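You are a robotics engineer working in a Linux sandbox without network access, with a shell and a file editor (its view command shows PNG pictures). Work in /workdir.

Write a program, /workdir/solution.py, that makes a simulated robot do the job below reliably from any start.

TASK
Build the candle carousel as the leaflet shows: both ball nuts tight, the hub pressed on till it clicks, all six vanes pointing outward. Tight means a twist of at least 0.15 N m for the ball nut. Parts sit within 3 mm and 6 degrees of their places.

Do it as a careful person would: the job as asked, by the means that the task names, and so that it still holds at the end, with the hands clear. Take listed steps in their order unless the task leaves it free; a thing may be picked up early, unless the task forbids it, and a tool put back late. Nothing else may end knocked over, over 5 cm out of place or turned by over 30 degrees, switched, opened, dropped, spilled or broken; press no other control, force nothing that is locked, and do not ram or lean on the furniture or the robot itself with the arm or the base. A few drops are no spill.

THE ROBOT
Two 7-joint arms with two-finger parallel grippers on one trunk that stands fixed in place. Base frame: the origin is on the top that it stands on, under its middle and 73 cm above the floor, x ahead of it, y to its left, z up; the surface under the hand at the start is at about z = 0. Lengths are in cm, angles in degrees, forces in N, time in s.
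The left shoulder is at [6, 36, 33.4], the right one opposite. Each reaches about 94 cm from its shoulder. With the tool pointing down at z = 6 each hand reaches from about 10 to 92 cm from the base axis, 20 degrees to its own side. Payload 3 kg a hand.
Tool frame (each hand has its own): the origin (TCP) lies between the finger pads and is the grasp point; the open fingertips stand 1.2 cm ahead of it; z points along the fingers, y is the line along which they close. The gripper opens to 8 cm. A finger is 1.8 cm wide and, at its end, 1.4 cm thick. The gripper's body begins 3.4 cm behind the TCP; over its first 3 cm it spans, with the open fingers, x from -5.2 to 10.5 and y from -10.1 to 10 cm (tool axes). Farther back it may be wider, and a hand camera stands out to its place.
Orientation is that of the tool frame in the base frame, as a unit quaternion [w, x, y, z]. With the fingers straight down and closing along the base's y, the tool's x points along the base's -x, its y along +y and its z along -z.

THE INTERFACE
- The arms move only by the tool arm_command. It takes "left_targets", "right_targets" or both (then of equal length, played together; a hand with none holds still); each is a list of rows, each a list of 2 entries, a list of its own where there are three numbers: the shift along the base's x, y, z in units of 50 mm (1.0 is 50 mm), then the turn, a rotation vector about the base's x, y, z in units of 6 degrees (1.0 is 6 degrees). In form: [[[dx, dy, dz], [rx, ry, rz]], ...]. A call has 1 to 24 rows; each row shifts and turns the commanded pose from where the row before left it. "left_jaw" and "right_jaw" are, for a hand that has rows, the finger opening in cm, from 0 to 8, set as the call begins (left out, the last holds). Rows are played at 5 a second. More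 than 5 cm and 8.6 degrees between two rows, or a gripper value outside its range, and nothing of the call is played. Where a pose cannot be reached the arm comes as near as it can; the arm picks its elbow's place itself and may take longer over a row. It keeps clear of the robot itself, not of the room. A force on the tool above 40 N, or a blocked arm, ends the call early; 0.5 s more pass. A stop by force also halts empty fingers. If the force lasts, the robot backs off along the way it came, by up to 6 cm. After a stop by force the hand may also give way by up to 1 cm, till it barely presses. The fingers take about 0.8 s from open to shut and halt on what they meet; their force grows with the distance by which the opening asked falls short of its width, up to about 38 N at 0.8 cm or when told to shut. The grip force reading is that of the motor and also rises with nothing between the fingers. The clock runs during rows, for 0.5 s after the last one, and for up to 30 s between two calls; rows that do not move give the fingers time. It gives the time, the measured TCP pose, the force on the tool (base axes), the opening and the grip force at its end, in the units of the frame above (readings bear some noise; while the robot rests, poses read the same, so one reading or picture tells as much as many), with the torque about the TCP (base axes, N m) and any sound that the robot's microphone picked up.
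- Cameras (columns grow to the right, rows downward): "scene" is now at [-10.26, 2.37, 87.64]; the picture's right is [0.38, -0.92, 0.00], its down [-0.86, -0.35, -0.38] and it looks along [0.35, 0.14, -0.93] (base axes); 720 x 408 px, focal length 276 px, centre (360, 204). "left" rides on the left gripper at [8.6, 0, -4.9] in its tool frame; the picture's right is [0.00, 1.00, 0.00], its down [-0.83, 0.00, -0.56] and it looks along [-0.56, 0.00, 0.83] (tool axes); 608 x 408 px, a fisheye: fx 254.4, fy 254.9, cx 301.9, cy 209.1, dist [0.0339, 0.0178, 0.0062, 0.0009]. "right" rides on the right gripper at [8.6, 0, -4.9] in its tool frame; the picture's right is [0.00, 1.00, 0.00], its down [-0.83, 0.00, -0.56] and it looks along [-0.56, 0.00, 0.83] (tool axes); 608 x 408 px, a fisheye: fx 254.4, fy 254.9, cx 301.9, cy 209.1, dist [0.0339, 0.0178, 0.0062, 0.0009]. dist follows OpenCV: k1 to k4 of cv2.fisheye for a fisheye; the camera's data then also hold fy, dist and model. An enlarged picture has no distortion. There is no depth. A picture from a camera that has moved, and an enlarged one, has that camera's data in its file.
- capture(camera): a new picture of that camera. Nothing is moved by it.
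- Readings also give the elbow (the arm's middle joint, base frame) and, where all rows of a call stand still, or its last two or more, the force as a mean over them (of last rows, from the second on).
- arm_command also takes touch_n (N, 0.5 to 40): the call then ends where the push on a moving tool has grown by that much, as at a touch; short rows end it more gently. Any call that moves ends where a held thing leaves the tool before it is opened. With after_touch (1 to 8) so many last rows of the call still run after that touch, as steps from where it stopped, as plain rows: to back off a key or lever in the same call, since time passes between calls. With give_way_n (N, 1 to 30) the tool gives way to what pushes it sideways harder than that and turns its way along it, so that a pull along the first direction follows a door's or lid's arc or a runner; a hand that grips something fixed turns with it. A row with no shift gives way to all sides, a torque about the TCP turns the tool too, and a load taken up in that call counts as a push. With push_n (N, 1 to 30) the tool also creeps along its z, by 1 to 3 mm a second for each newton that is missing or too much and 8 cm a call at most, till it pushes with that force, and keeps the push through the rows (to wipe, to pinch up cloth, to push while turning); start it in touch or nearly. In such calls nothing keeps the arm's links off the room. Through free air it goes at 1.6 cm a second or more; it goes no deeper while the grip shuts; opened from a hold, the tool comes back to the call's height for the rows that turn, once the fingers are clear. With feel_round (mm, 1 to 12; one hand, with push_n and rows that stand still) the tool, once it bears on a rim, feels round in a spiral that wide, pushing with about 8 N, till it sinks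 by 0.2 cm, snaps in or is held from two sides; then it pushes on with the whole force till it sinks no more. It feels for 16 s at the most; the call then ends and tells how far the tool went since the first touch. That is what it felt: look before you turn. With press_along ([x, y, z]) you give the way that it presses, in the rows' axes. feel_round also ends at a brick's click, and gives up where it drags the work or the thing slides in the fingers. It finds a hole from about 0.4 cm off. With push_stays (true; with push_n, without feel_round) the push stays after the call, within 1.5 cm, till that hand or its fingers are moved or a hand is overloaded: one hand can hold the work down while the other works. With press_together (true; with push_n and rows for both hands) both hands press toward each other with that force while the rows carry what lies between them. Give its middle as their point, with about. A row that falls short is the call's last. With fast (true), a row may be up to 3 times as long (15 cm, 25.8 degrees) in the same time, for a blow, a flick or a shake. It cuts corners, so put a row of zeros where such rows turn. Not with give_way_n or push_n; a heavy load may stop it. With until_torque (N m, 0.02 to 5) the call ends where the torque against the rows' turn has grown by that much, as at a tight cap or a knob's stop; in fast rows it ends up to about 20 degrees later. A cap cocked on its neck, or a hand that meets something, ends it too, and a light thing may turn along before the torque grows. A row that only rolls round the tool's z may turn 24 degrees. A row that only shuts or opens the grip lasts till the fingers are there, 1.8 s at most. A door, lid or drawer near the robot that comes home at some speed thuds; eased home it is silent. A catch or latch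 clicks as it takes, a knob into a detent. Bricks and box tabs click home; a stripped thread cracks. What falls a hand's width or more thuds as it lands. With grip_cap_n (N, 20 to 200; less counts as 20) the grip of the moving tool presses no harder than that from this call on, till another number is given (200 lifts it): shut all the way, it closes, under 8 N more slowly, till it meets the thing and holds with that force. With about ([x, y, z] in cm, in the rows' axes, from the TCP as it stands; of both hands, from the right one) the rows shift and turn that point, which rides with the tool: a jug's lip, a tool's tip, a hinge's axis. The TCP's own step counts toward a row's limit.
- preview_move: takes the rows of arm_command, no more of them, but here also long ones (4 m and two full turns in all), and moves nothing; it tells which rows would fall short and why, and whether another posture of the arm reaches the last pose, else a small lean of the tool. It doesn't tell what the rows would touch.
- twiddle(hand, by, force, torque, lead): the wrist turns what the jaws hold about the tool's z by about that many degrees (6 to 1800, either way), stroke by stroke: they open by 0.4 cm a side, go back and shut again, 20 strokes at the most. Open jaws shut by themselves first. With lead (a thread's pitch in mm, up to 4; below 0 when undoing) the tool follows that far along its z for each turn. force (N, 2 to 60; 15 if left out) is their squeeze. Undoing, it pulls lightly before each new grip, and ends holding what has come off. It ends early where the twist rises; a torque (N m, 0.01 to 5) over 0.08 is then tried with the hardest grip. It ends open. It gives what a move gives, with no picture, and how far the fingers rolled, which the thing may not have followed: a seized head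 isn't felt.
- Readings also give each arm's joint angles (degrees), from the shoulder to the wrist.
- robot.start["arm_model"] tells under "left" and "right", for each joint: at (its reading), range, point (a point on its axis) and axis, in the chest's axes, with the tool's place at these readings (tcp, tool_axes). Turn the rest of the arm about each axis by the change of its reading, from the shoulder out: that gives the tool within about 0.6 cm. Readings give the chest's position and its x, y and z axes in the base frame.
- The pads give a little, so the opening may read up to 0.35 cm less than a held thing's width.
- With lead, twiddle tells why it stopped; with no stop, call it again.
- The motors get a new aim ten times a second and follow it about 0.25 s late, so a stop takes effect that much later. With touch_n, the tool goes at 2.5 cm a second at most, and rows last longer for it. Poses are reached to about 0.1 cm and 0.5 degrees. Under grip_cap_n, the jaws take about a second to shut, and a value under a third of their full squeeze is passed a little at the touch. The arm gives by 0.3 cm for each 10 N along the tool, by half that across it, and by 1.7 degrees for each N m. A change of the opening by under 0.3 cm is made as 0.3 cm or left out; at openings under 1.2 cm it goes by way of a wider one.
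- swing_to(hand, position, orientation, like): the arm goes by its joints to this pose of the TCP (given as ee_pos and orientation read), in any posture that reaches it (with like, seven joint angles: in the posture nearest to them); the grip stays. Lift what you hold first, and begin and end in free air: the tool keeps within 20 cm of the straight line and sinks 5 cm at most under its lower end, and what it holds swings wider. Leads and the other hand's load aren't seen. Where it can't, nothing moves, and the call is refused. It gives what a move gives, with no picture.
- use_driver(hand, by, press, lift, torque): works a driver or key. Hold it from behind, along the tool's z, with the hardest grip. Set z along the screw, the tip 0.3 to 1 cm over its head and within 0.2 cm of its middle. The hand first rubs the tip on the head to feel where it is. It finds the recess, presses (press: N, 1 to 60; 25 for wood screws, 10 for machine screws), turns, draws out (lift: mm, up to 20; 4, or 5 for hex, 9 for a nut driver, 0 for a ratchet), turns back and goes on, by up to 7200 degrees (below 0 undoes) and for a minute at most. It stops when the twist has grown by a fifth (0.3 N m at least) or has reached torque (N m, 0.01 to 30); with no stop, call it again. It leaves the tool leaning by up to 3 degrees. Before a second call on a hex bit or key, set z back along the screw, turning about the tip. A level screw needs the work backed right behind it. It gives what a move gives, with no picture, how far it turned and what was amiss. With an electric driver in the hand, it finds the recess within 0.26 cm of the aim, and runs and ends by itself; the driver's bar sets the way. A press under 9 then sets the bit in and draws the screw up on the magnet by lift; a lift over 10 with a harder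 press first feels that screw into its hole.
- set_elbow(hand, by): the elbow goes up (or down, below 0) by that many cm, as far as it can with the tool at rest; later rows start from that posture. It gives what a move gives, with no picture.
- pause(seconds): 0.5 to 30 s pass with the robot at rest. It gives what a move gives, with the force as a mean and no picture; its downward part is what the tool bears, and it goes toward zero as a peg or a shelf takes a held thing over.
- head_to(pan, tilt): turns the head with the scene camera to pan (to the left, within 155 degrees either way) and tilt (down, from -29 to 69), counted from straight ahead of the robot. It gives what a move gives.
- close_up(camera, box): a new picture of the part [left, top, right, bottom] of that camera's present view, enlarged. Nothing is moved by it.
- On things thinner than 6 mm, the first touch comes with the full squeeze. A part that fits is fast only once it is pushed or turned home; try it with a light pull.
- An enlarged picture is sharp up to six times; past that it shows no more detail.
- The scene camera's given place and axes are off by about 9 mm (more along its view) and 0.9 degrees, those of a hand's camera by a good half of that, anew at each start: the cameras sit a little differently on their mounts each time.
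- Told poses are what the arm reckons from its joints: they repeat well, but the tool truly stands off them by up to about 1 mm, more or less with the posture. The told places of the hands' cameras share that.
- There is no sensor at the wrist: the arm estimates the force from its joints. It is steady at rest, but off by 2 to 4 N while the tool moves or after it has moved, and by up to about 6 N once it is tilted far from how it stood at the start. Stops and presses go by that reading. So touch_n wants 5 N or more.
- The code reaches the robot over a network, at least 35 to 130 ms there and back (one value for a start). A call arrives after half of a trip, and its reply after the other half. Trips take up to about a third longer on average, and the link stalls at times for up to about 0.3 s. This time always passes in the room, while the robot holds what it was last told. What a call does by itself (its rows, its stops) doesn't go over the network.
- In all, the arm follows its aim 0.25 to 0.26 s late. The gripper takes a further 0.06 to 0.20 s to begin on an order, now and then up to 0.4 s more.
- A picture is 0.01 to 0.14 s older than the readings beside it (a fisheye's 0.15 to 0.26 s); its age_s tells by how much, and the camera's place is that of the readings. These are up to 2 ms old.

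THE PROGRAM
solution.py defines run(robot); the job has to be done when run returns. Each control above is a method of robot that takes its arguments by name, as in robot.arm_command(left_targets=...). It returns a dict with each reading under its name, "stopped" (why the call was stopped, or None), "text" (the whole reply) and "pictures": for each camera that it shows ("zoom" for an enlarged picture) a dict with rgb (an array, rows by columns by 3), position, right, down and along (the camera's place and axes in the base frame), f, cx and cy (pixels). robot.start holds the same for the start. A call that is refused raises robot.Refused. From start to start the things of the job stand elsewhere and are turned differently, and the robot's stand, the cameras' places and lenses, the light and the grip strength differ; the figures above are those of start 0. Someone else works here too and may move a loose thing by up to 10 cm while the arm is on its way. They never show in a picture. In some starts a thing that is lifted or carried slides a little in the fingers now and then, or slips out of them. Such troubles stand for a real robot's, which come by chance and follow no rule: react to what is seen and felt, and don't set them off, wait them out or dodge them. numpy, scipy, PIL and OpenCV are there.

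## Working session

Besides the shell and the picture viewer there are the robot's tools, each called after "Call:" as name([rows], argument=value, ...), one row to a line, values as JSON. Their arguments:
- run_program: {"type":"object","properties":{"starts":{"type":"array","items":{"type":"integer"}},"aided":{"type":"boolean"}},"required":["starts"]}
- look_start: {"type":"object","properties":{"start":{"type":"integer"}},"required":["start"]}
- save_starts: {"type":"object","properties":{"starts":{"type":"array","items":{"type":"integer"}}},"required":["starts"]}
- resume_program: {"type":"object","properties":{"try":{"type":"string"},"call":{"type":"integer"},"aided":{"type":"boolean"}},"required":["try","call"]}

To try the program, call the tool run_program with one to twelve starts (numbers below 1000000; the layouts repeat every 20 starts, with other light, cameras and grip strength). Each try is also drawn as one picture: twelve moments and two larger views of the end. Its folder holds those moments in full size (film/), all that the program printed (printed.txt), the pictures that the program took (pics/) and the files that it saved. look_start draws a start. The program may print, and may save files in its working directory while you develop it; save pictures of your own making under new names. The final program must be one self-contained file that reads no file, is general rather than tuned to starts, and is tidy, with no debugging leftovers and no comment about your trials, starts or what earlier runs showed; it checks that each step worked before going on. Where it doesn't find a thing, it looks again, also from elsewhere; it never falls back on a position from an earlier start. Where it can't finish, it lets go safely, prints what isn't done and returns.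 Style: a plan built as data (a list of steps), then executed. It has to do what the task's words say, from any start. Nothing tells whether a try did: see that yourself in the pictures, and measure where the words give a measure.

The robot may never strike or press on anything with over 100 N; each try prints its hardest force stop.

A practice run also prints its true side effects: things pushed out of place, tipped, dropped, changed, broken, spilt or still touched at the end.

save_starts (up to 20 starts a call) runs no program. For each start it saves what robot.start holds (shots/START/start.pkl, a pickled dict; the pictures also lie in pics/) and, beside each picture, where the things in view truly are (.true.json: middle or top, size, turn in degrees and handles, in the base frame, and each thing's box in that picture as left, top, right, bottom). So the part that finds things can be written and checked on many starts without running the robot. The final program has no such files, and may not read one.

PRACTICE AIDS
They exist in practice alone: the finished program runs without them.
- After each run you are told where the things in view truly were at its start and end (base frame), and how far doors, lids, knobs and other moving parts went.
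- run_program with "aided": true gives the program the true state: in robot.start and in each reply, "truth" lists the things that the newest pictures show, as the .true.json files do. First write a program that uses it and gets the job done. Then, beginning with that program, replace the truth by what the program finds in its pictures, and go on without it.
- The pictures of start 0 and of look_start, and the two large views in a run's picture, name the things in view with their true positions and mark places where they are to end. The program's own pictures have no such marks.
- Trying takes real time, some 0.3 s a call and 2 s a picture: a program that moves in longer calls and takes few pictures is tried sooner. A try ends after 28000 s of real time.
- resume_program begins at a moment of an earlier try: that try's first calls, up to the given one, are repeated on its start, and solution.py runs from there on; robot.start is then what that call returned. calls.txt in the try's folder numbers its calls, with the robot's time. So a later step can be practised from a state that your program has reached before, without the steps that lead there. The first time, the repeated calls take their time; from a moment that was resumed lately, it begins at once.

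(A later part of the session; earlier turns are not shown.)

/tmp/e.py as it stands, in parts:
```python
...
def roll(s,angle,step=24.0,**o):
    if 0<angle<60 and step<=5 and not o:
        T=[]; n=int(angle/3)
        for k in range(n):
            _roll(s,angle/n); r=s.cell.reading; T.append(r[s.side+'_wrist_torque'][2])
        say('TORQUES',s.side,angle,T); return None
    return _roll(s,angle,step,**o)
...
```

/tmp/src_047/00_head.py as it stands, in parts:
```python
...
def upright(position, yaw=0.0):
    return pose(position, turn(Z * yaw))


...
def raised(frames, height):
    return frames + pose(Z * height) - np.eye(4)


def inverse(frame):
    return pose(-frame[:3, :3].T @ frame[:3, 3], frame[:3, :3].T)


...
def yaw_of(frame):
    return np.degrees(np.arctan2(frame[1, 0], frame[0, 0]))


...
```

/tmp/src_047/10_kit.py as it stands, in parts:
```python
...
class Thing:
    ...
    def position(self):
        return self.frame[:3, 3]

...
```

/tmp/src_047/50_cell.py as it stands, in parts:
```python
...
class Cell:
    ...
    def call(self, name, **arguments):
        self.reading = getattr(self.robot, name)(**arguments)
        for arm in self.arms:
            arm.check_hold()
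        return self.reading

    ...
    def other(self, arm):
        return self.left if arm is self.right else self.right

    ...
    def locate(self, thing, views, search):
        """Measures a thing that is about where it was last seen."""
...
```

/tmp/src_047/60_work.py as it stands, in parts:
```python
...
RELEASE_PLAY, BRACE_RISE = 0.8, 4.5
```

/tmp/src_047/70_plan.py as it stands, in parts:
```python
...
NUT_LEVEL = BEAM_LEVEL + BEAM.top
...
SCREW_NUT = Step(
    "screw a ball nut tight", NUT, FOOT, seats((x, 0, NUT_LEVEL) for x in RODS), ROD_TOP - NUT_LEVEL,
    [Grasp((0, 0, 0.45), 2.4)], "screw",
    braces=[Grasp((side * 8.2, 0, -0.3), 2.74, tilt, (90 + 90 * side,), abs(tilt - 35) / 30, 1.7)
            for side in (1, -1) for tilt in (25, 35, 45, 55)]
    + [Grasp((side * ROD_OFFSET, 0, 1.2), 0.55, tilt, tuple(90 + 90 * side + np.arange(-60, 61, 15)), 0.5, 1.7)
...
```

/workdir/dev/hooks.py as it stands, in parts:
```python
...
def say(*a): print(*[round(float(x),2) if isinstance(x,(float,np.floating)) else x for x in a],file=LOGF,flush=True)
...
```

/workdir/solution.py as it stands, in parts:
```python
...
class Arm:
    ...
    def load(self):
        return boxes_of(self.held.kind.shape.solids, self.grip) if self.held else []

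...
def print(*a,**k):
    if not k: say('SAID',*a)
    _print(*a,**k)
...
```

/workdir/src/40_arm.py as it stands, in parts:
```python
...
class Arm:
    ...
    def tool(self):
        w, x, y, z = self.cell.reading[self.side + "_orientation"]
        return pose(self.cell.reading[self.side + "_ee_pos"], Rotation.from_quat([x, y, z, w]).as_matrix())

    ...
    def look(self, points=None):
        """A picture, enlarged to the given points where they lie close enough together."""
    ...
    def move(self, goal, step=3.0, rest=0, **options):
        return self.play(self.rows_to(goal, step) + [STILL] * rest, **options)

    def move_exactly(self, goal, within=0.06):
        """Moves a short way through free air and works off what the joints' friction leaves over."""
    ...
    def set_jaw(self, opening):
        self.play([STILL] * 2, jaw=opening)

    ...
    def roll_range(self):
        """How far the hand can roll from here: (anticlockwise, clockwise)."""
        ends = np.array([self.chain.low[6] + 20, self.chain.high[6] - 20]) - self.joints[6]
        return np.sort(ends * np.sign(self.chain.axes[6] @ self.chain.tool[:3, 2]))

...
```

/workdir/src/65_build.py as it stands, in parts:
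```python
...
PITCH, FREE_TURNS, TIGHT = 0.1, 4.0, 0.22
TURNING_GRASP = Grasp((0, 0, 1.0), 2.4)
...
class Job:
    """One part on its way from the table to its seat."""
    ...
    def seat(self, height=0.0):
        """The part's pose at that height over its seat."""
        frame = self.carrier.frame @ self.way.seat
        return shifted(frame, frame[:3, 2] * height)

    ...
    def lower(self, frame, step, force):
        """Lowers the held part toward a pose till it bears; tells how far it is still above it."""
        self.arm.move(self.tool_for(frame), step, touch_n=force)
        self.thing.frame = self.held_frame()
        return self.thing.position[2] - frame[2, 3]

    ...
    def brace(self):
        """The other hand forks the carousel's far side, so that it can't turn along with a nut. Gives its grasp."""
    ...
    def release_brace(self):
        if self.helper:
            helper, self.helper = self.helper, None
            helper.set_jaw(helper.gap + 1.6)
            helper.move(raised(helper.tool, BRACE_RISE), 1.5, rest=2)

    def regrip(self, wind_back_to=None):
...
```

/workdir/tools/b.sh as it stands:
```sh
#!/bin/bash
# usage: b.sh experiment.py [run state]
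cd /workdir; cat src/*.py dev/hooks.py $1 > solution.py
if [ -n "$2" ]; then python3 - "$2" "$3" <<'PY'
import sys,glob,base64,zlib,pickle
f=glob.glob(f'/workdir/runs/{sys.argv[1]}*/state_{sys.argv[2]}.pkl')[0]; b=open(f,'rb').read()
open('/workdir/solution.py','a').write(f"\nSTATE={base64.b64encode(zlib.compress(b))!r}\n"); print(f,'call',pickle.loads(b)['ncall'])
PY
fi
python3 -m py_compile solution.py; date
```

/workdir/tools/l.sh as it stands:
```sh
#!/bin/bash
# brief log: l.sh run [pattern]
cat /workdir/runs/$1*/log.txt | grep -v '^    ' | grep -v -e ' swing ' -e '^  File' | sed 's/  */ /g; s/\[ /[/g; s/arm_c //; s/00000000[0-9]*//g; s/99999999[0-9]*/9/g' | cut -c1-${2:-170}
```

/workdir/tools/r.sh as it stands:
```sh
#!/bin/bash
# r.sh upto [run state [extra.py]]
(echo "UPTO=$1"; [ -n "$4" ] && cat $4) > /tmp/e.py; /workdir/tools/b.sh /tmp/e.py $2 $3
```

```bash
cd /workdir && ls runs | tail -15; python3 /tmp/p13.py 047; tools/l.sh 048 150 | tail -60
```

```text
046_start32
046_start33
047_start34
047_start35
047_start36
047_start37
047_start38
047_start39
047_start41
047_start43
047_start44
047_start45
047_start47
047_start50
048_start38
34 r z0 15.78 turns 6.05 z 13.54 -,18,3,2,2 | l z0 15.78 turns 6.48 z 13.59 -,-,17,4,7,6
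35 r z0 15.73 turns 6.04 z 13.54 -,-,4,3,3 | l z0 15.69 turns 6.62 z 13.47 -,-,22,2,2,2
36 r z0 15.68 turns 6.17 z 13.47 -,-,8,2,3,2 | l z0 15.65 turns 6.69 z 13.47 4,-,-,-,8,2,2,16,2,2
37 r z0 15.71 turns 6.01 z 13.51 -,-,4,2,2 | l z0 15.65 turns 6.34 z 13.46 -,-,10,3,7,2
38 r z0 15.77 turns 6.09 z 13.59 -,-,5,3,2,2 | l z0 15.68 turns 6.36 z 13.5 -,-,14,2,2,2
39 r z0 15.80 turns 6.56 z 13.52 -,-,-,4,12,2,2,2 | l z0 15.73 turns 6.31 z 13.48 -,-,12,6,2,2,2
41 r z0 15.68 turns 5.97 z 13.47 -,-,3,2,2 | l z0 15.68 turns 6.29 z 13.45 -,3,-,3,-,3,5,24,3,3
43 r z0 15.84 turns 6.08 z 13.41 -,-,5,2,2,3 | l z0 15.71 turns 6.84 z 13.3 -,-,24,6,2,2,2
44 r z0 15.65 turns 6.38 z 13.48 -,-,6,3,2,20,2,2 | l z0 15.76 turns 6.69 z 13.5 -,-,19,5,3,3,2
45 r z0 15.69 turns 6.09 z 13.47 -,-,4,2,3 | l z0 15.67 turns 6.67 z 13.47 -,-,5,12,2,2,12,3,2
47 r z0 15.63 turns 6.12 z 13.46 -,10,7,3,3,2 | l z0 15.72 turns 6.42 z 13.45 -,7,-,8,2,3,2
50 r z0 15.72 turns 6.18 z 13.45 -,23,2,2,2 | l z0 15.68 turns 6.32 z 13.49 -,-,11,2,2,2
 #653 l 23 {'until_torque': 0.22} t 1015.6 [33.73 21.75 15.77] F [2.1 1.3 0.2] g 2.45 T -0.14
 #654 l 2 {'left_jaw': 3.2} t 1016.8 [33.73 21.75 15.77] F [1.6 0.5 0.3] g 3.15 
 #655 l 12 t 1019.7 [33.74 21.74 15.85] F [0.9 -0.2 1.2] g 3.15 T -0.23
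 #656 l 2 t 1020.7 [33.74 21.74 15.75] F [1.6 0.1 1.2] g 3.15 
 #657 l 2 {'left_jaw': 0.0} t 1021.9 [33.74 21.74 15.76] F [1.8 -0.2 1.4] g 2.48 
 #658 l 23 {'until_torque': 0.22} t 1023.0 [33.73 21.74 15.76] F [0.6 -1.8 0. ] g 2.48 in row 3 (left hand): the torque grew by the amount asked; the 
 #659 l 2 {'left_jaw': 3.2} t 1023.9 [33.72 21.74 15.75] F [0.2 -0.9 -0.6] g 3.17 
 #660 l 2 {'left_jaw': 0.0} t 1025.1 [33.73 21.74 15.75] F [-0.3 -0.6 0.5] g 2.48 
 #661 l 24 {'until_torque': 0.22} t 1030.4 [33.7 21.69 15.72] F [1.4 -1.8 0.3] g 2.48 T -0.11
 #662 l 18 {'until_torque': 0.22} t 1037.0 [33.71 21.73 15.7 ] F [-0.8 1.6 1.2] g 2.45 T -0.12
 #663 l 2 {'left_jaw': 3.2} t 1038.9 [33.74 21.71 15.73] F [0.6 -0.3 1.6] g 3.15 
 #664 l 12 t 1041.8 [33.71 21.72 15.76] F [-0.5 0.7 -1.3] g 3.15 T 0.00
 #665 l 2 t 1042.9 [33.7 21.73 15.74] F [-0.6 0.7 -1.4] g 3.15 
 #666 l 2 {'left_jaw': 0.0} t 1044.1 [33.71 21.72 15.61] F [0.4 0.1 -1.3] g 2.4 
 #667 l 23 {'until_torque': 0.22} t 1047.9 [33.79 21.71 15.65] F [-1.7 0. 2.4] g 2.38 in row 13 (left hand): the torque grew by the amount asked; the 
 #668 l 2 {'left_jaw': 3.2} t 1049.1 [33.79 21.71 15.64] F [-1. 0.4 1.7] g 3.17 
 #669 l 2 {'left_jaw': 0.0} t 1050.3 [33.79 21.71 15.64] F [-1.3 0.2 2.1] g 2.38 
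 #670 l 13 {'until_torque': 0.22} t 1051.2 [33.78 21.7 15.66] F [-0.4 0.3 0.3] g 2.38 in row 2 (left hand): the torque grew by the amount asked; the c
 #671 l 2 {'left_jaw': 3.2} t 1052.3 [33.78 21.7 15.65] F [0. 0.6 0.3] g 3.17 
 #672 l 2 {'left_jaw': 0.0} t 1053.5 [33.78 21.7 15.65] F [-0.1 0.6 0.4] g 2.38 
 #673 l 24 {'until_torque': 0.22} t 1054.4 [33.78 21.68 15.66] F [0.1 1.5 0.7] g 2.38 in row 2 (left hand): the torque grew by the amount asked; the c
 #674 l 2 {'left_jaw': 3.2} t 1055.6 [33.77 21.68 15.65] F [-0.2 0.8 0.1] g 3.17 
 #675 l 2 {'left_jaw': 0.0} t 1056.9 [33.77 21.68 15.65] F [0.6 0.2 0.3] g 2.38 
 #676 l 24 {'until_torque': 0.22} t 1057.8 [33.77 21.69 15.66] F [1.1 -1.8 0.9] g 2.38 in row 2 (left hand): the torque grew by the amount asked; the 
 #677 l 2 {'left_jaw': 3.2} t 1059.0 [33.77 21.69 15.66] F [1.9 -0.4 1.2] g 3.17 
 #678 l 2 {'left_jaw': 0.0} t 1060.2 [33.77 21.69 15.66] F [2.1 -0.4 1.5] g 2.38 
 #679 l 2 t 1061.1 [33.77 21.7 15.66] F [2. -0.2 1.6] g 2.38 
 #680 l 2 t 1062.1 [33.78 21.7 15.66] F [1.3 -1.1 1.4] g 2.38 
 #681 l 2 t 1063.0 [33.78 21.7 15.67] F [-0.7 1. 2.2] g 2.38 
 #682 l 2 t 1064.0 [33.78 21.71 15.67] F [-0.9 0.7 0.7] g 2.38 
 #683 l 2 t 1065.0 [33.79 21.71 15.67] F [0.1 -0.3 0.4] g 2.38 
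 #684 l 2 t 1065.9 [33.79 21.71 15.67] F [0.8 -0.4 1.2] g 2.38 
 #685 l 2 t 1066.9 [33.8 21.71 15.67] F [-0.5 0.8 1.1] g 2.38 
 #686 l 2 t 1067.8 [33.81 21.72 15.67] F [-1.7 0.4 1.4] g 2.38 
 #687 l 2 t 1068.8 [33.82 21.72 15.67] F [0.5 0. 0.3] g 2.38 
 #688 l 2 t 1069.8 [33.77 21.71 15.68] F [-0.9 -0.5 -0.6] g 2.38 
 #689 l 2 t 1070.7 [33.79 21.72 15.68] F [0. -0.3 -0.8] g 2.38 
 #690 l 2 t 1071.7 [33.8 21.72 15.68] F [2. 0.2 1.5] g 2.38 
 #691 l 2 t 1072.7 [33.81 21.72 15.68] F [1.3 1.3 1.3] g 2.38 
 #692 l 2 t 1073.6 [33.77 21.72 15.68] F [2.8 1.7 1.2] g 2.4 
 #693 l 2 t 1074.6 [33.78 21.72 15.68] F [0.6 0.1 0.8] g 2.4 
 #694 l 2 t 1075.6 [33.8 21.72 15.68] F [1.3 -1.4 -0.9] g 2.4 
 #695 l 2 t 1076.5 [33.82 21.73 15.68] F [0.8 -0.6 0.2] g 2.42 
 #696 l 2 t 1077.5 [33.79 21.72 15.68] F [0.5 -0.1 0.5] g 2.45 
TORQUES left 55 [0.05, 0.06, -0.03, -0.02, -0.03, 0.08, 0.05, 0.06, 0.09, 0.03, -0.09, 0.0, 0.11, 0.05, 0.06, 0.17, 0.07, 0.03]
 #697 l 2 {'left_jaw': 3.2} t 1078.7 [33.79 21.72 15.68] F [0.5 -0.4 -0.4] g 3.15 
 #698 r 2 {'right_jaw': 4.35} t 1080.0 [32.9 5.43 13.54] F [0.9 0.8 1.5] g 4.35 
 #699 r 5 t 1081.6 [32.94 5.41 18.04] F [-0.1 0.9 0.9] g 4.35 
 fit foot [22] m 0.84 [33.27 13.95 -0.01] d [-0.05 0.06 0.01] [-0.1 0.1 -0.1] lean 0.11
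 #701 l 2 {'left_jaw': 3.2} t 1082.9 [33.79 21.72 15.68] F [0.5 -0.4 -0.4] g 3.15 
 #702 l 5 t 1084.5 [33.74 21.7 19.21] F [-0.9 0.6 -1.1] g 3.15 
 fit ball nut [23] m 0.89 [33.83 21.68 13.5 ] d [0.14 -0.05 0. ] [0.2 -0.2 -0. ] lean 0.25
 fit ball nut [23] m 0.87 [33.84 21.7 13.5 ] d [0.15 -0.04 -0.89] [0.9 -0.7 -0. ] lean 1.07
STATE 12 call 703 real 2000
 #704 l 2 {'left_jaw': 3.95} t 1086.0 [33.74 21.7 19.2 ] F [-0.9 0.6 -1.1] g 3.95 
 #706 l 2 t 1087.0 [33.71 21.66 23.2 ] F [0.2 -1.1 -0.4] g 3.95 
 #709 r 2 {'right_jaw': 5.149} t 1092.5 [32.94 5.41 18.03] F [-0.1 0.9 0.7] g 5.15 
 #711 r 2 t 1093.5 [32.94 5.45 22.03] F [0.3 -0.6 -0.9] g 5.15 
SAID the carousel is built
END cpu 29.2
```

```bash
cd /workdir && grep -l -i twidd runs/*/log.txt runs/*/printed.txt runs/*/calls.txt 2>/dev/null | head -20; grep -h -i -A1 twidd runs/*/log.txt runs/*/printed.txt 2>/dev/null | cut -c1-420 | head -40; ls runs/048_start38
```

```text
runs/021_start3/log.txt
runs/025_start3/log.txt
runs/021_start3/calls.txt
runs/022_start3/calls.txt
runs/023_start3/calls.txt
runs/024_start3/calls.txt
runs/025_start3/calls.txt
  #399 twidd l 0 {'by': 1080, 'force': 20, 'torque': 0.25, 'lead': 1.0} t 653.0 [30.59 -2.17 15.82] F [-0.1  0.1 -1.1] g 3.93  ['fingers rolled: 1040.0', 'strokes: 7']
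-1.8, 0.1, 0.0]
--
  #401 twidd l 0 {'by': 1080, 'force': 20, 'torque': 0.25, 'lead': 1.0} t 715.5 [30.5  -2.12 15.56] F [ 0.5 -0.1 -0.2] g 3.79  ['fingers rolled: 900.0', 'strokes: 6']
-2.0, 0.0, -0.1]
--
  #403 twidd l 0 {'by': 1080, 'force': 20, 'torque': 0.25, 'lead': 1.0} t 750.3 [30.49 -2.11 15.47] F [-0.1 -0.5  0.5] g 3.79 t at the wrist rose to the torque asked for ['fingers rolled: 194.0', 'strokes: 4', 'stopped: the twist at the wrist rose to the torque asked for']
wrist_torque: [-0.08, -0.06, 0.1]
--
  #405 twidd l 0 {'by': 1080, 'force': 20, 'torque': 0.25, 'lead': 1.0} t 784.0 [30.37 -1.61 15.39] F [ 0.6 -0.4  0.3] g 0.0  shut on nothing ['fingers rolled: 272.0', 'strokes: 3', 'stopped: the grip shut on nothing']
[-1.9, 0.25, -0.09]
--
  #407 twidd l 0 {'by': 1080, 'force': 20, 'torque': 0.25, 'lead': 1.0} t 786.3 [30.37 -1.61 15.39] F [ 0.5 -0.5  0.3] g 0.0  are shut, and hold nothing ['fingers rolled: 0.0', 'strokes: 0', 'stopped: the jaws are shut, and hold nothing']
0.28, -0.05]
--
  #413 twidd l 0 {'by': 1800, 'force': 20, 'torque': 0.3, 'lead': 1.0} t 675.7 [32.43 13.26 15.83] F [ 0.7 -0.7 -0.2] g 3.93  ['fingers rolled: 1080.0', 'strokes: 7']
  truth 16 []
  #415 twidd l 0 {'by': 720, 'force': 20, 'torque': 0.3, 'lead': 1.0} t 727.2 [32.36 13.28 15.58] F [-0.9  0.2 -0.2] g 3.79  ['fingers rolled: 720.0', 'strokes: 5']
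  truth 16 []
  #417 twidd l 0 {'by': 360, 'force': 20, 'torque': 0.3, 'lead': 1.0} t 756.8 [32.27 13.26 15.41] F [0.2 0.3 0.2] g 3.79  ['fingers rolled: 360.0', 'strokes: 3']
  truth 16 []
  #419 twidd l 0 {'by': 200, 'force': 20, 'torque': 0.3, 'lead': 1.0} t 787.4 [32.49 13.03 15.46] F [0.3 0.6 0.1] g 3.78  ['fingers rolled: 200.0', 'strokes: 3']
  truth 16 []
calls.txt
film
film.png
fits.pkl
log.txt
pics
printed.txt
shots.pkl
solution.py
state_10.pkl
state_11.pkl
state_12.pkl
```

```bash
cd /workdir && sed -n '/#399/,/#405/p' runs/021_start3/log.txt | cut -c1-330 | head -40; echo; grep -n -i -E "TORQ|torque" runs/02[2-9]*/log.txt runs/03*/log.txt | grep -v until_torque | cut -c1-220 | head -50
```

```text
  #399 twidd l 0 {'by': 1080, 'force': 20, 'torque': 0.25, 'lead': 1.0} t 653.0 [30.59 -2.17 15.82] F [-0.1  0.1 -1.1] g 3.93  ['fingers rolled: 1040.0', 'strokes: 7']
-1.8, 0.1, 0.0]
right_mean force: [-1.88, 0.05, 0.03]
right_wrist_torque: [-0.08, -0.03, 0.1]
right_finger_gap: 3.39
right_grip_force: 0.1
right_joint angles: [-4.9, -38.7, -0.3, 123.8, 0.0, 94.7, -5.1]
right_elbow: [-7.3, -34.87, 63.22]
chest position: [-0.01, -0.01, 33.4]
chest axes: [[1.0, 0.0, 0.0], [0.0, 1.0, 0.0], [0.0, 0.0, 1.0]]
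head pan, tilt: [8.6, 64.5]
fingers rolled: 1040.0
strokes: 7
  #401 twidd l 0 {'by': 1080, 'force': 20, 'torque': 0.25, 'lead': 1.0} t 715.5 [30.5  -2.12 15.56] F [ 0.5 -0.1 -0.2] g 3.79  ['fingers rolled: 900.0', 'strokes: 6']
-2.0, 0.0, -0.1]
right_mean force: [-1.98, 0.17, 0.06]
right_wrist_torque: [-0.06, -0.06, 0.1]
right_finger_gap: 3.39
right_grip_force: 0.0
right_joint angles: [-4.9, -38.7, -0.3, 123.8, 0.0, 94.7, -5.1]
right_elbow: [-7.3, -34.87, 63.22]
chest position: [-0.01, -0.01, 33.4]
chest axes: [[1.0, 0.0, 0.0], [0.0, 1.0, 0.0], [0.0, 0.0, 1.0]]
head pan, tilt: [8.6, 64.5]
fingers rolled: 900.0
strokes: 6
  #403 twidd l 0 {'by': 1080, 'force': 20, 'torque': 0.25, 'lead': 1.0} t 750.3 [30.49 -2.11 15.47] F [-0.1 -0.5  0.5] g 3.79 t at the wrist rose to the torque asked for ['fingers rolled: 194.0', 'strokes: 4', 'stopped: the twist at the wrist rose to the torque asked for']
wrist_torque: [-0.08, -0.06, 0.1]
right_finger_gap: 3.39
right_grip_force: 0.1
right_joint angles: [-4.9, -38.7, -0.3, 123.8, 0.0, 94.7, -5.1]
right_elbow: [-7.3, -34.87, 63.22]
chest position: [-0.01, -0.01, 33.4]
chest axes: [[1.0, 0.0, 0.0], [0.0, 1.0, 0.0], [0.0, 0.0, 1.0]]
head pan, tilt: [8.6, 64.5]
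fingers rolled: 194.0
strokes: 4
stopped: the twist at the wrist rose to the torque asked for
  #405 twidd l 0 {'by': 1080, 'force': 20, 'torque': 0.25, 'lead': 1.0} t 784.0 [30.37 -1.61 15.39] F [ 0.6 -0.4  0.3] g 0.0  shut on nothing ['fingers rolled: 272.0', 'strokes: 3', 'stopped: the grip shut on nothing']

runs/024_start3/log.txt:41:P4 -29.4 87.5 0.03 [ 1.8 -0.4  1.5] [30.58 -2.38 14.83] (0.54, [31.52, 5.6], -96.8) stopped in row 3 (left hand): the torque grew by the amount asked; the []
runs/024_start3/log.txt:43:P5 -30.8 86.3 0.14 [1.1 1.7 1. ] [30.55 -2.4  14.85] (0.56, [31.4, 5.6], -96.0) stopped in row 2 (left hand): the torque grew by the amount asked; the []
runs/024_start3/log.txt:45:P6 -35.1 82.3 -0.06 [ 0.4 -0.4  2. ] [30.63 -2.44 14.83] (0.56, [31.45, 5.58], -95.5) stopped in row 3 (left hand): the torque grew by the amount asked; the []
runs/024_start3/log.txt:47:P7 -35.6 82.0 0.11 [-1.9  0.6  1.8] [30.64 -2.44 14.84] (0.56, [31.55, 5.57], -96.2) stopped in row 2 (left hand): the torque grew by the amount asked; the []
runs/024_start3/log.txt:49:P8 -41.3 76.4 0.08 [0.  0.6 1.6] [30.74 -2.57 14.84] (0.6, [32.05, 5.4], -98.9) stopped in row 3 (left hand): the torque grew by the amount asked; the []
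runs/024_start3/log.txt:51:P9 -47.4 70.2 0.05 [-1.   0.5  2.6] [30.83 -2.75 14.85] (0.61, [32.73, 5.11], -103.1) stopped in row 4 (left hand): the torque grew by the amount asked; the []
runs/024_start3/log.txt:53:P10 -52.3 65.3 -0.08 [-1.3 -0.2  2.1] [30.97 -2.94 14.84] (0.55, [33.51, 4.75], -107.8) stopped in row 3 (left hand): the torque grew by the amount asked; the []
runs/025_start3/log.txt:47:  #413 twidd l 0 {'by': 1800, 'force': 20, 'torque': 0.3, 'lead': 1.0} t 675.7 [32.43 13.26 15.83] F [ 0.7 -0.7 -0.2] g 3.93  ['fingers rolled: 1080.0', 'strokes: 7']
runs/025_start3/log.txt:49:  #415 twidd l 0 {'by': 720, 'force': 20, 'torque': 0.3, 'lead': 1.0} t 727.2 [32.36 13.28 15.58] F [-0.9  0.2 -0.2] g 3.79  ['fingers rolled: 720.0', 'strokes: 5']
runs/025_start3/log.txt:51:  #417 twidd l 0 {'by': 360, 'force': 20, 'torque': 0.3, 'lead': 1.0} t 756.8 [32.27 13.26 15.41] F [0.2 0.3 0.2] g 3.79  ['fingers rolled: 360.0', 'strokes: 3']
runs/025_start3/log.txt:53:  #419 twidd l 0 {'by': 200, 'force': 20, 'torque': 0.3, 'lead': 1.0} t 787.4 [32.49 13.03 15.46] F [0.3 0.6 0.1] g 3.78  ['fingers rolled: 200.0', 'strokes: 3']
runs/027_start3/log.txt:95:until 2.3 stopped in row 3 (left hand): the torque grew by the amount  0.02
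runs/027_start3/log.txt:99:until 0.9 stopped in row 2 (left hand): the torque grew by the amount  0.06
runs/027_start3/log.txt:103:until 0.8 stopped in row 2 (left hand): the torque grew by the amount  0.08
runs/027_start3/log.txt:107:until 0.6 stopped in row 2 (left hand): the torque grew by the amount  0.19
```

```bash
cd /workdir && grep -n TORQUES runs/048_start38/log.txt | cut -c1-300; tail -30 runs/048_start38/solution.py | cut -c1-200 | head -28; cat runs/048_start38/printed.txt | head; python3 - <<'E'
import json,glob
f=sorted(glob.glob('/workdir/shots/*/pics/*scene.true.json'))[0]
d=json.load(open(f)); 
for t in (d if isinstance(d,list) else d.get('things',d)): print(str(t)[:260])
E
```

```text
125:TORQUES right 55 [0.13, 0.03, 0.02, 0.23, 0.2, 0.23, 0.27, 0.07, 0.1, 0.14, -0.21, 0.02, 0.07, -0.09, -0.04, -0.19, 0.08, 0.19]
161:TORQUES left 21 [-0.13, 0.15, 0.08, 0.09, 0.24, 0.24, 0.3]
307:TORQUES left 55 [0.05, 0.06, -0.03, -0.02, -0.03, 0.08, 0.05, 0.06, 0.09, 0.03, -0.09, 0.0, 0.11, 0.05, 0.06, 0.17, 0.07, 0.03]
    QUIET[0]=False
Cell.take_stock=take_stock
_print=print
def print(*a,**k):
    if not k: say('SAID',*a)
    _print(*a,**k)
_run=run; _Cell=Cell
def run(robot):
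    global Cell,PLAN
    robot=Proxy(robot)
    if 'STATE' in globals():
        cell=restore(robot,pickle.loads(zlib.decompress(base64.b64decode(STATE)))); Cell=lambda r: cell
        if 'tweak' in globals(): tweak(cell)
    PLAN=PLAN[:UPTO]
    try: _run(robot)
    except Exception: say(traceback.format_exc()); raise
    say('END cpu',time.process_time())
UPTO=19
UPTO=12
_roll=Arm.roll
def roll(s,angle,step=24.0,**o):
    if 0<angle<60 and step<=5 and not o:
        T=[]; n=int(angle/3)
        for k in range(n):
            _roll(s,angle/n); r=s.cell.reading; T.append(r[s.side+'_wrist_torque'][2])
        say('TORQUES',s.side,angle,T); return None
    return _roll(s,angle,step,**o)
Arm.roll=roll
the foot is not where it was; trying again
the carousel is built
{'name': 'carousel foot', 'centre': [33.6, 14.2, 7.4], 'size': [20.5, 20.5, 14.7], 'yaw': -93.0, 'tilt': 0, 'foot_top_z': [0.0, 14.7], 'box': [345, 152, 405, 210]}
{'name': 'tall tealight', 'centre': [16.7, 0.8, 1.0], 'size': [3.8, 3.8, 1.9], 'yaw': -102.0, 'tilt': 0, 'foot_top_z': [0.0, 1.9], 'box': [388, 233, 401, 246]}
{'name': 'tall tealight', 'centre': [25.9, -2.5, 1.0], 'size': [3.8, 3.8, 1.9], 'yaw': -90.0, 'tilt': 0, 'foot_top_z': [0.0, 1.9], 'box': [407, 212, 419, 225]}
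{'name': 'tall tealight', 'centre': [10.5, -2.3, 1.0], 'size': [3.8, 3.8, 1.9], 'yaw': -79.0, 'tilt': 0, 'foot_top_z': [0.0, 1.9], 'box': [391, 254, 403, 267]}
{'name': 'tall tealight', 'centre': [10.3, -18.3, 1.0], 'size': [3.8, 3.8, 1.9], 'yaw': -78.0, 'tilt': 0, 'foot_top_z': [0.0, 1.9], 'box': [439, 275, 453, 288]}
{'name': 'turntable with spindle', 'centre': [42.5, -3.0, 9.3], 'size': [9.0, 9.0, 18.0], 'yaw': -90.0, 'tilt': 0, 'foot_top_z': [0.3, 18.3], 'box': [417, 150, 444, 189]}
{'name': 'turned tree', 'centre': [39.0, -12.7, 3.5], 'size': [2.5, 2.5, 6.2], 'yaw': -90.0, 'tilt': 0, 'foot_top_z': [0.4, 6.6], 'box': [450, 189, 459, 199]}
{'name': 'turned pillar', 'centre': [33.5, 0.3, 5.3], 'size': [2.5, 2.5, 10.5], 'yaw': -96.0, 'tilt': 0, 'foot_top_z': [0.0, 10.5], 'box': [408, 180, 422, 201]}
{'name': 'turned tree', 'centre': [39.0, -18.3, 3.5], 'size': [2.5, 2.5, 6.2], 'yaw': -90.0, 'tilt': 0, 'foot_top_z': [0.4, 6.6], 'box': [466, 195, 476, 205]}
{'name': 'turned pillar', 'centre': [35.1, -6.2, 5.3], 'size': [2.5, 2.5, 10.5], 'yaw': -86.0, 'tilt': 0, 'foot_top_z': [0.0, 10.5], 'box': [427, 183, 443, 204]}
{'name': 'cross beam', 'centre': [42.3, 43.7, 0.5], 'size': [18.6, 2.8, 1.0], 'yaw': -83.0, 'tilt': 0, 'foot_top_z': [0.0, 1.0], 'box': [286, 128, 335, 146]}
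{'name': 'wooden vane', 'centre': [24.5, 49.9, 1.9], 'size': [9.4, 3.2, 3.1], 'yaw': -90.0, 'tilt': 0, 'foot_top_z': [0.4, 3.5]}
{'name': 'wooden vane', 'centre': [29.7, 49.9, 1.9], 'size': [9.4, 3.2, 3.1], 'yaw': -90.0, 'tilt': 0, 'foot_top_z': [0.4, 3.5], 'box': [266, 149, 291, 163]}
{'name': 'wooden vane', 'centre': [34.9, 49.9, 1.9], 'size': [9.4, 3.2, 3.1], 'yaw': -90.0, 'tilt': 0, 'foot_top_z': [0.4, 3.5], 'box': [273, 138, 298, 152]}
{'name': 'wooden vane', 'centre': [24.5, 35.9, 1.9], 'size': [9.4, 3.2, 3.1], 'yaw': -90.0, 'tilt': 0, 'foot_top_z': [0.4, 3.5], 'box': [303, 177, 320, 189]}
{'name': 'wooden vane', 'centre': [29.7, 35.9, 1.9], 'size': [9.4, 3.2, 3.1], 'yaw': -90.0, 'tilt': 0, 'foot_top_z': [0.4, 3.5], 'box': [301, 162, 327, 177]}
```

```bash
cd /workdir && cat > /tmp/x1.py <<'E'
def screw(self):
    arm, hold = self.arm, TURNING_GRASP.tool(0)
    self.lower(self.seat(), 0.1, 5)
    arm.held = None
    arm.set_jaw(self.way.grasp.opening)
    arm.move_exactly(upright(np.r_[self.seat()[:2, 3], self.thing.position[2]], yaw_of(arm.tool @ inverse(hold))) @ hold)
    grasp = self.brace()
    self.regrip()
    start = arm.tool[:3, 3] + Z * self.turns * PITCH
    lowest = max(self.seat()[2, 3], NUT_LEVEL) + hold[2, 3]
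    th=0.16; out=[]
    while self.turns<6.75:
        yaw, stroke = yaw_of(arm.tool), arm.roll_range()[1]
        if self.turns < FREE_TURNS:
            stopped = arm.move(raised(arm.tool, -PITCH)) or arm.roll(stroke)
        else:
            if self.helper.gap > grasp.width + 0.3: self.helper.set_jaw(0)
            if self.turns<5.5: stopped=arm.roll(min(stroke,(5.51-self.turns)*360))
            else:
                stopped = arm.roll(12, 3, until_torque=th)
                out.append('%d:%.2f%s'%(self.turns*360,th,'S' if stopped else '-')); say('PROBE',arm.side,out[-1],arm.gap)
                th=max(0.04,th+(0.04 if stopped else -0.04))
        gained = (yaw - yaw_of(arm.tool) + 20) % 360 - 20
        self.turns += gained / 360
        height = max(start[2] - self.turns * PITCH + 0.05, lowest)
        self.regrip(np.r_[start[:2], height] if arm.roll_range()[1] < 30 else None)
    say('LADDER',arm.side,' '.join(out))
    for tq in (0.2,0.3,0.45):
        r=self.cell.call('twiddle',hand=arm.side,by=60,force=40,torque=tq,lead=1.0)
        say('TWIDDLE',tq,r['stopped'],r['text'].split('\n')[-4:])
    arm.set_jaw(self.way.grasp.width + RELEASE_PLAY)
    self.release_brace()
    self.cell.locate(self.carrier, [self.cell.other(arm).look()], 1.0)
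Job.screw=screw
SCREW_NUT.bearable=9
E
tools/r.sh 12 047_start38 10 /tmp/x1.py; grep -n "STATE 10" runs/047_start38/log.txt runs/048_start38/log.txt
```

```text
/workdir/runs/047_start38/state_10.pkl call 397
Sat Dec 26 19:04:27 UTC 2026
runs/047_start38/log.txt:430:STATE 10 call 397 real 1162
runs/048_start38/log.txt:1:STATE 10 call 397 real 672
```

Call:
resume_program(try="047_start38", call=397)

```text
start 38: the program ran to its end; ended at 1253 s after 447 calls; force stops 0; side effects: none; picture: runs/049_start38/film.png
truly, at the start (base frame, cm): carousel foot middle [33.3, 13.9, 7.4], turned -90.0 degrees; tall tealight middle [17.8, 3.2, 1.0], turned -52.0 degrees; tall tealight middle [20.9, -6.1, 1.0], turned -65.0 degrees; tall tealight middle [24.5, -13.8, 1.0], turned -113.0 degrees; tall tealight middle [16.3, -20.8, 1.0], turned -118.0 degrees; turntable with spindle middle [42.5, -3.0, 9.3], turned -90.0 degrees; turned tree middle [39.0, -12.7, 3.5], turned -90.0 degrees; turned pillar middle [30.2, -1.7, 5.3], turned -80.0 degrees; turned tree middle [39.0, -18.3, 3.5], turned -90.0 degrees; turned pillar middle [29.4, -6.2, 5.3], turned -92.0 degrees; cross beam middle [42.5, 44.8, 0.5], turned -75.0 degrees; wooden vane middle [24.5, 49.9, 1.9], turned -90.0 degrees; wooden vane middle [29.7, 49.9, 1.9], turned -90.0 degrees; wooden vane middle [34.9, 49.9, 1.9], turned -90.0 degrees; wooden vane middle [24.5, 35.9, 1.9], turned -90.0 degrees; wooden vane middle [29.7, 35.9, 1.9], turned -90.0 degrees
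truly, at the end (base frame, cm): carousel foot middle [32.1, 14.1, 7.4], turned -101.0 degrees; tall tealight middle [39.2, 17.1, 2.2], turned -19.0 degrees; tall tealight middle [37.4, 8.6, 2.2], turned -77.0 degrees; tall tealight middle [26.8, 19.6, 2.2], turned 42.0 degrees; tall tealight middle [25.2, 10.9, 2.2], turned -67.0 degrees; turntable with spindle middle [32.1, 14.1, 9.5], turned -101.0 degrees; turned tree middle [29.3, 14.6, 5.7], turned 153.0 degrees; turned pillar middle [30.6, 6.4, 7.2], turned -102.0 degrees; turned tree middle [35.0, 13.5, 5.7], turned -102.0 degrees; turned pillar middle [33.7, 21.7, 7.3], turned -43.0 degrees; cross beam middle [32.1, 14.2, 13.0], turned 79.0 degrees; wooden vane middle [24.5, 49.9, 1.9], turned -90.0 degrees; wooden vane middle [29.7, 49.9, 1.9], turned -90.0 degrees; wooden vane middle [34.9, 49.9, 1.9], turned -90.0 degrees; wooden vane middle [24.5, 35.9, 1.9], turned -90.0 degrees; wooden vane middle [29.7, 35.9, 1.9], turned -90.0 degrees
the ball nut has not stayed in its seat; trying again
the ball nut met something over its seat; trying again
the ball nut met something over its seat; trying again
the ball nut met something over its seat; trying again
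the ball nut met something over its seat; trying again
the ball nut met something over its seat; trying again
the ball nut met something over its seat; trying again
stopped: the ball nut did not get to its place
not done: screw a ball nut tight (2 to go)
```

```bash
cd /workdir; grep -E "LADDER|TWIDDLE|TROUBLE|heard" runs/049_start38/log.txt | cut -c1-900; grep -A40 LADDER runs/049_start38/log.txt | grep -v "^[a-z]" | cut -c1-200 | head -40
```

```text
LADDER right 1983:0.16S 1993:0.20- 2005:0.16- 2017:0.12S 2018:0.16S 2030:0.20- 2042:0.16S 2050:0.20- 2061:0.16- 2074:0.12S 2076:0.16- 2088:0.12- 2100:0.08- 2113:0.04- 2124:0.04- 2137:0.04S 2140:0.08S 2141:0.12- 2152:0.08S 2161:0.12- 2173:0.08- 2185:0.04S 2185:0.08S 2186:0.12S 2187:0.16S 2188:0.20S 2195:0.24S 2202:0.28S 2204:0.32S 2206:0.36S 2211:0.40- 2222:0.36- 2234:0.32S 2246:0.36- 2257:0.32S 2258:0.36- 2270:0.32- 2282:0.28S 2292:0.32S 2303:0.36- 2314:0.32- 2326:0.28- 2338:0.24S 2339:0.28S 2340:0.32S 2341:0.36- 2353:0.32S 2354:0.36- 2367:0.32- 2379:0.28S 2381:0.32S 2382:0.36S 2385:0.40S 2391:0.44S 2393:0.48- 2405:0.44- 2417:0.40- 2429:0.36-
TWIDDLE 0.2 the twist at the wrist rose to the torque asked for ['head pan, tilt: [10.1, 63.0]', 'fingers rolled: 1.0', 'strokes: 2', 'stopped: the twist at the wrist rose to the torque asked for']
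TWIDDLE 0.3 the grip shut on nothing ['head pan, tilt: [10.1, 63.0]', 'fingers rolled: 17.0', 'strokes: 1', 'stopped: the grip shut on nothing']
TWIDDLE 0.45 the jaws are shut, and hold nothing ['head pan, tilt: [10.1, 63.0]', 'fingers rolled: 0.0', 'strokes: 0', 'stopped: the jaws are shut, and hold nothing']
TROUBLE the ball nut has not stayed in its seat
TROUBLE the ball nut met something over its seat
TROUBLE the ball nut met something over its seat
TROUBLE the ball nut met something over its seat
TROUBLE the ball nut met something over its seat
TROUBLE the ball nut met something over its seat
TROUBLE the ball nut met something over its seat
LADDER right 1983:0.16S 1993:0.20- 2005:0.16- 2017:0.12S 2018:0.16S 2030:0.20- 2042:0.16S 2050:0.20- 2061:0.16- 2074:0.12S 2076:0.16- 2088:0.12- 2100:0.08- 2113:0.04- 2124:0.04- 2137:0.04S 2140:0.08S 
  #664 twidd r 0 {'by': 60, 'force': 40, 'torque': 0.2, 'lead': 1.0} t 1015.4 [32.86  5.97 15.68] F [ 0.4  0.1 -0.3] g 3.8 t at the wrist rose to the torque asked for  
TWIDDLE 0.2 the twist at the wrist rose to the torque asked for ['head pan, tilt: [10.1, 63.0]', 'fingers rolled: 1.0', 'strokes: 2', 'stopped: the twist at the wrist rose to the torque asked for']
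  #665 twidd r 0 {'by': 60, 'force': 40, 'torque': 0.3, 'lead': 1.0} t 1031.3 [32.76  5.67 15.41] F [-0.7  1.2  0.6] g 0.0  shut on nothing  
TWIDDLE 0.3 the grip shut on nothing ['head pan, tilt: [10.1, 63.0]', 'fingers rolled: 17.0', 'strokes: 1', 'stopped: the grip shut on nothing']
  #666 twidd r 0 {'by': 60, 'force': 40, 'torque': 0.45, 'lead': 1.0} t 1033.4 [32.76  5.67 15.41] F [-0.7  1.2  0.6] g 0.0  are shut, and hold nothing  
TWIDDLE 0.45 the jaws are shut, and hold nothing ['head pan, tilt: [10.1, 63.0]', 'fingers rolled: 0.0', 'strokes: 0', 'stopped: the jaws are shut, and hold nothing']
  #667 arm_c r 2 {'right_jaw': 3.2} t 1034.7 [32.76  5.67 15.41] F [-0.7  1.1  0.6] g 3.2   
  #668 arm_c l 2 {'left_jaw': 2.1} t 1035.9 [33.76 21.85 15.11] F [ 0.3 -0.1  3.6] g 2.1   
  #669 arm_c l 5  t 1037.5 [33.72 21.83 19.62] F [1.5 0.6 0.1] g 2.1   
  fit foot [7] m 0.47 [32.31 13.81  0.07] d [-1.06  0.02  0.05] [ 0.1  0.3 -1.3] lean 0.39
  #671 arm_c r 2 {'right_jaw': 3.2} t 1038.8 [32.76  5.67 15.41] F [-0.6  1.2  0.6] g 3.2   
  #672 arm_c r 5  t 1040.3 [32.75  5.62 18.95] F [0.2 0.1 0.4] g 3.2   
  fit ball nut [8] m 0.26 [31.81  5.8  13.59] d [-0.2  -0.26 -0.01] [-0. -0.  0.] lean 0.39
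  fit ball nut [8] m 0.34 [31.64  5.93 14.49] d [-0.38 -0.13 -0.01] [ 1.7  0.6 -0. ] lean 1.81
SAID the ball nut has not stayed in its seat; trying again
TROUBLE the ball nut has not stayed in its seat
STATE r1 call 673 real 1278
  #675 arm_c r 2 {'right_jaw': 3.8} t 1043.5 [32.75  5.62 18.94] F [0.1 0.1 0.4] g 3.8   
  #677 arm_c r 1  t 1044.3 [32.73  5.6  19.94] F [ 0.6 -0.2 -1.6] g 3.8   
  fit ball nut [9] m 0.25 [31.82  5.81 13.7 ] d [-0.19 -0.25  0.1 ] [ 0.1  0.  -0. ] lean 0.37
  fit ball nut [9] m 0.36 [31.62  5.93 14.52] d [-0.4  -0.14  0.02] [ 0.5 -0.1 -0. ] lean 0.41
  #680 arm_c r 2  t 1045.6 [32.71  5.65 22.08] F [ 1.2  0.8 -0.6] g 3.8   
  #681 swing l 0  t 1048.3 [40.98 29.38 35.15] F [ 0.5 -1.1  0.7] g 2.1   
  #682 swing l 0  t 1050.8 [39.03 39.   54.01] F [ 2.9 -0.6 -2.2] g 2.1   
  #684 swing r 0  t 1054.4 [32.45  5.67 27.9 ] F [ 0.4 -0.9 -2. ] g 3.8   
  #685 swing r 0  t 1056.7 [30.23  5.92 35.35] F [ 2.8 -0.6 -2.6] g 3.8   
  #688 swing r 0  t 1059.8 [30.89  4.83 35.29] F [-0.4  1.1  0.9] g 3.8   
  fit foot [10, 11] m 0.65 [32.19 13.96  0.08] d [-0.13  0.15  0.01] [ 0.  -0.  -1.2] lean 0.36
  found []
  #691 swing r 0  t 1063.6 [ 30.94 -13.76  38.95] F [ 0.2  0.7 -0.7] g 3.8   
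  #692 swing r 0  t 1065.2 [ 25.51 -29.33  35.31] F [ 0.5  1.6 -0.7] g 3.8   
  fit foot [10, 11] m 0.66 [32.18 13.95  0.09] d [-0.   -0.    0.01] [ 0.  -0.  -0.8] lean 0.33
  found []
  #695 swing r 0  t 1069.1 [ 44.75 -21.99  35.33] F [-2.1  1.   0. ] g 3.8   
  fit foot [10, 11, 13] m 0.64 [32.21 13.96  0.07] d [ 0.03  0.01 -0.01] [ 0.  -0.  -0.2] lean 0.32
  found []
  #698 swing r 0  t 1072.9 [ 38.97 -38.98  54.04] F [0.7 1.3 1.1] g 3.8   
  #700 swing l 0  t 1076.9 [18.98  1.05 35.48] F [1.2 1.2 0.9] g 2.1   
  fit foot [10, 11, 14] m 0.69 [32.18 13.95  0.08] d [-0.03 -0.02  0.  ] [ 0.   0.  -1.6] lean 0.32
```

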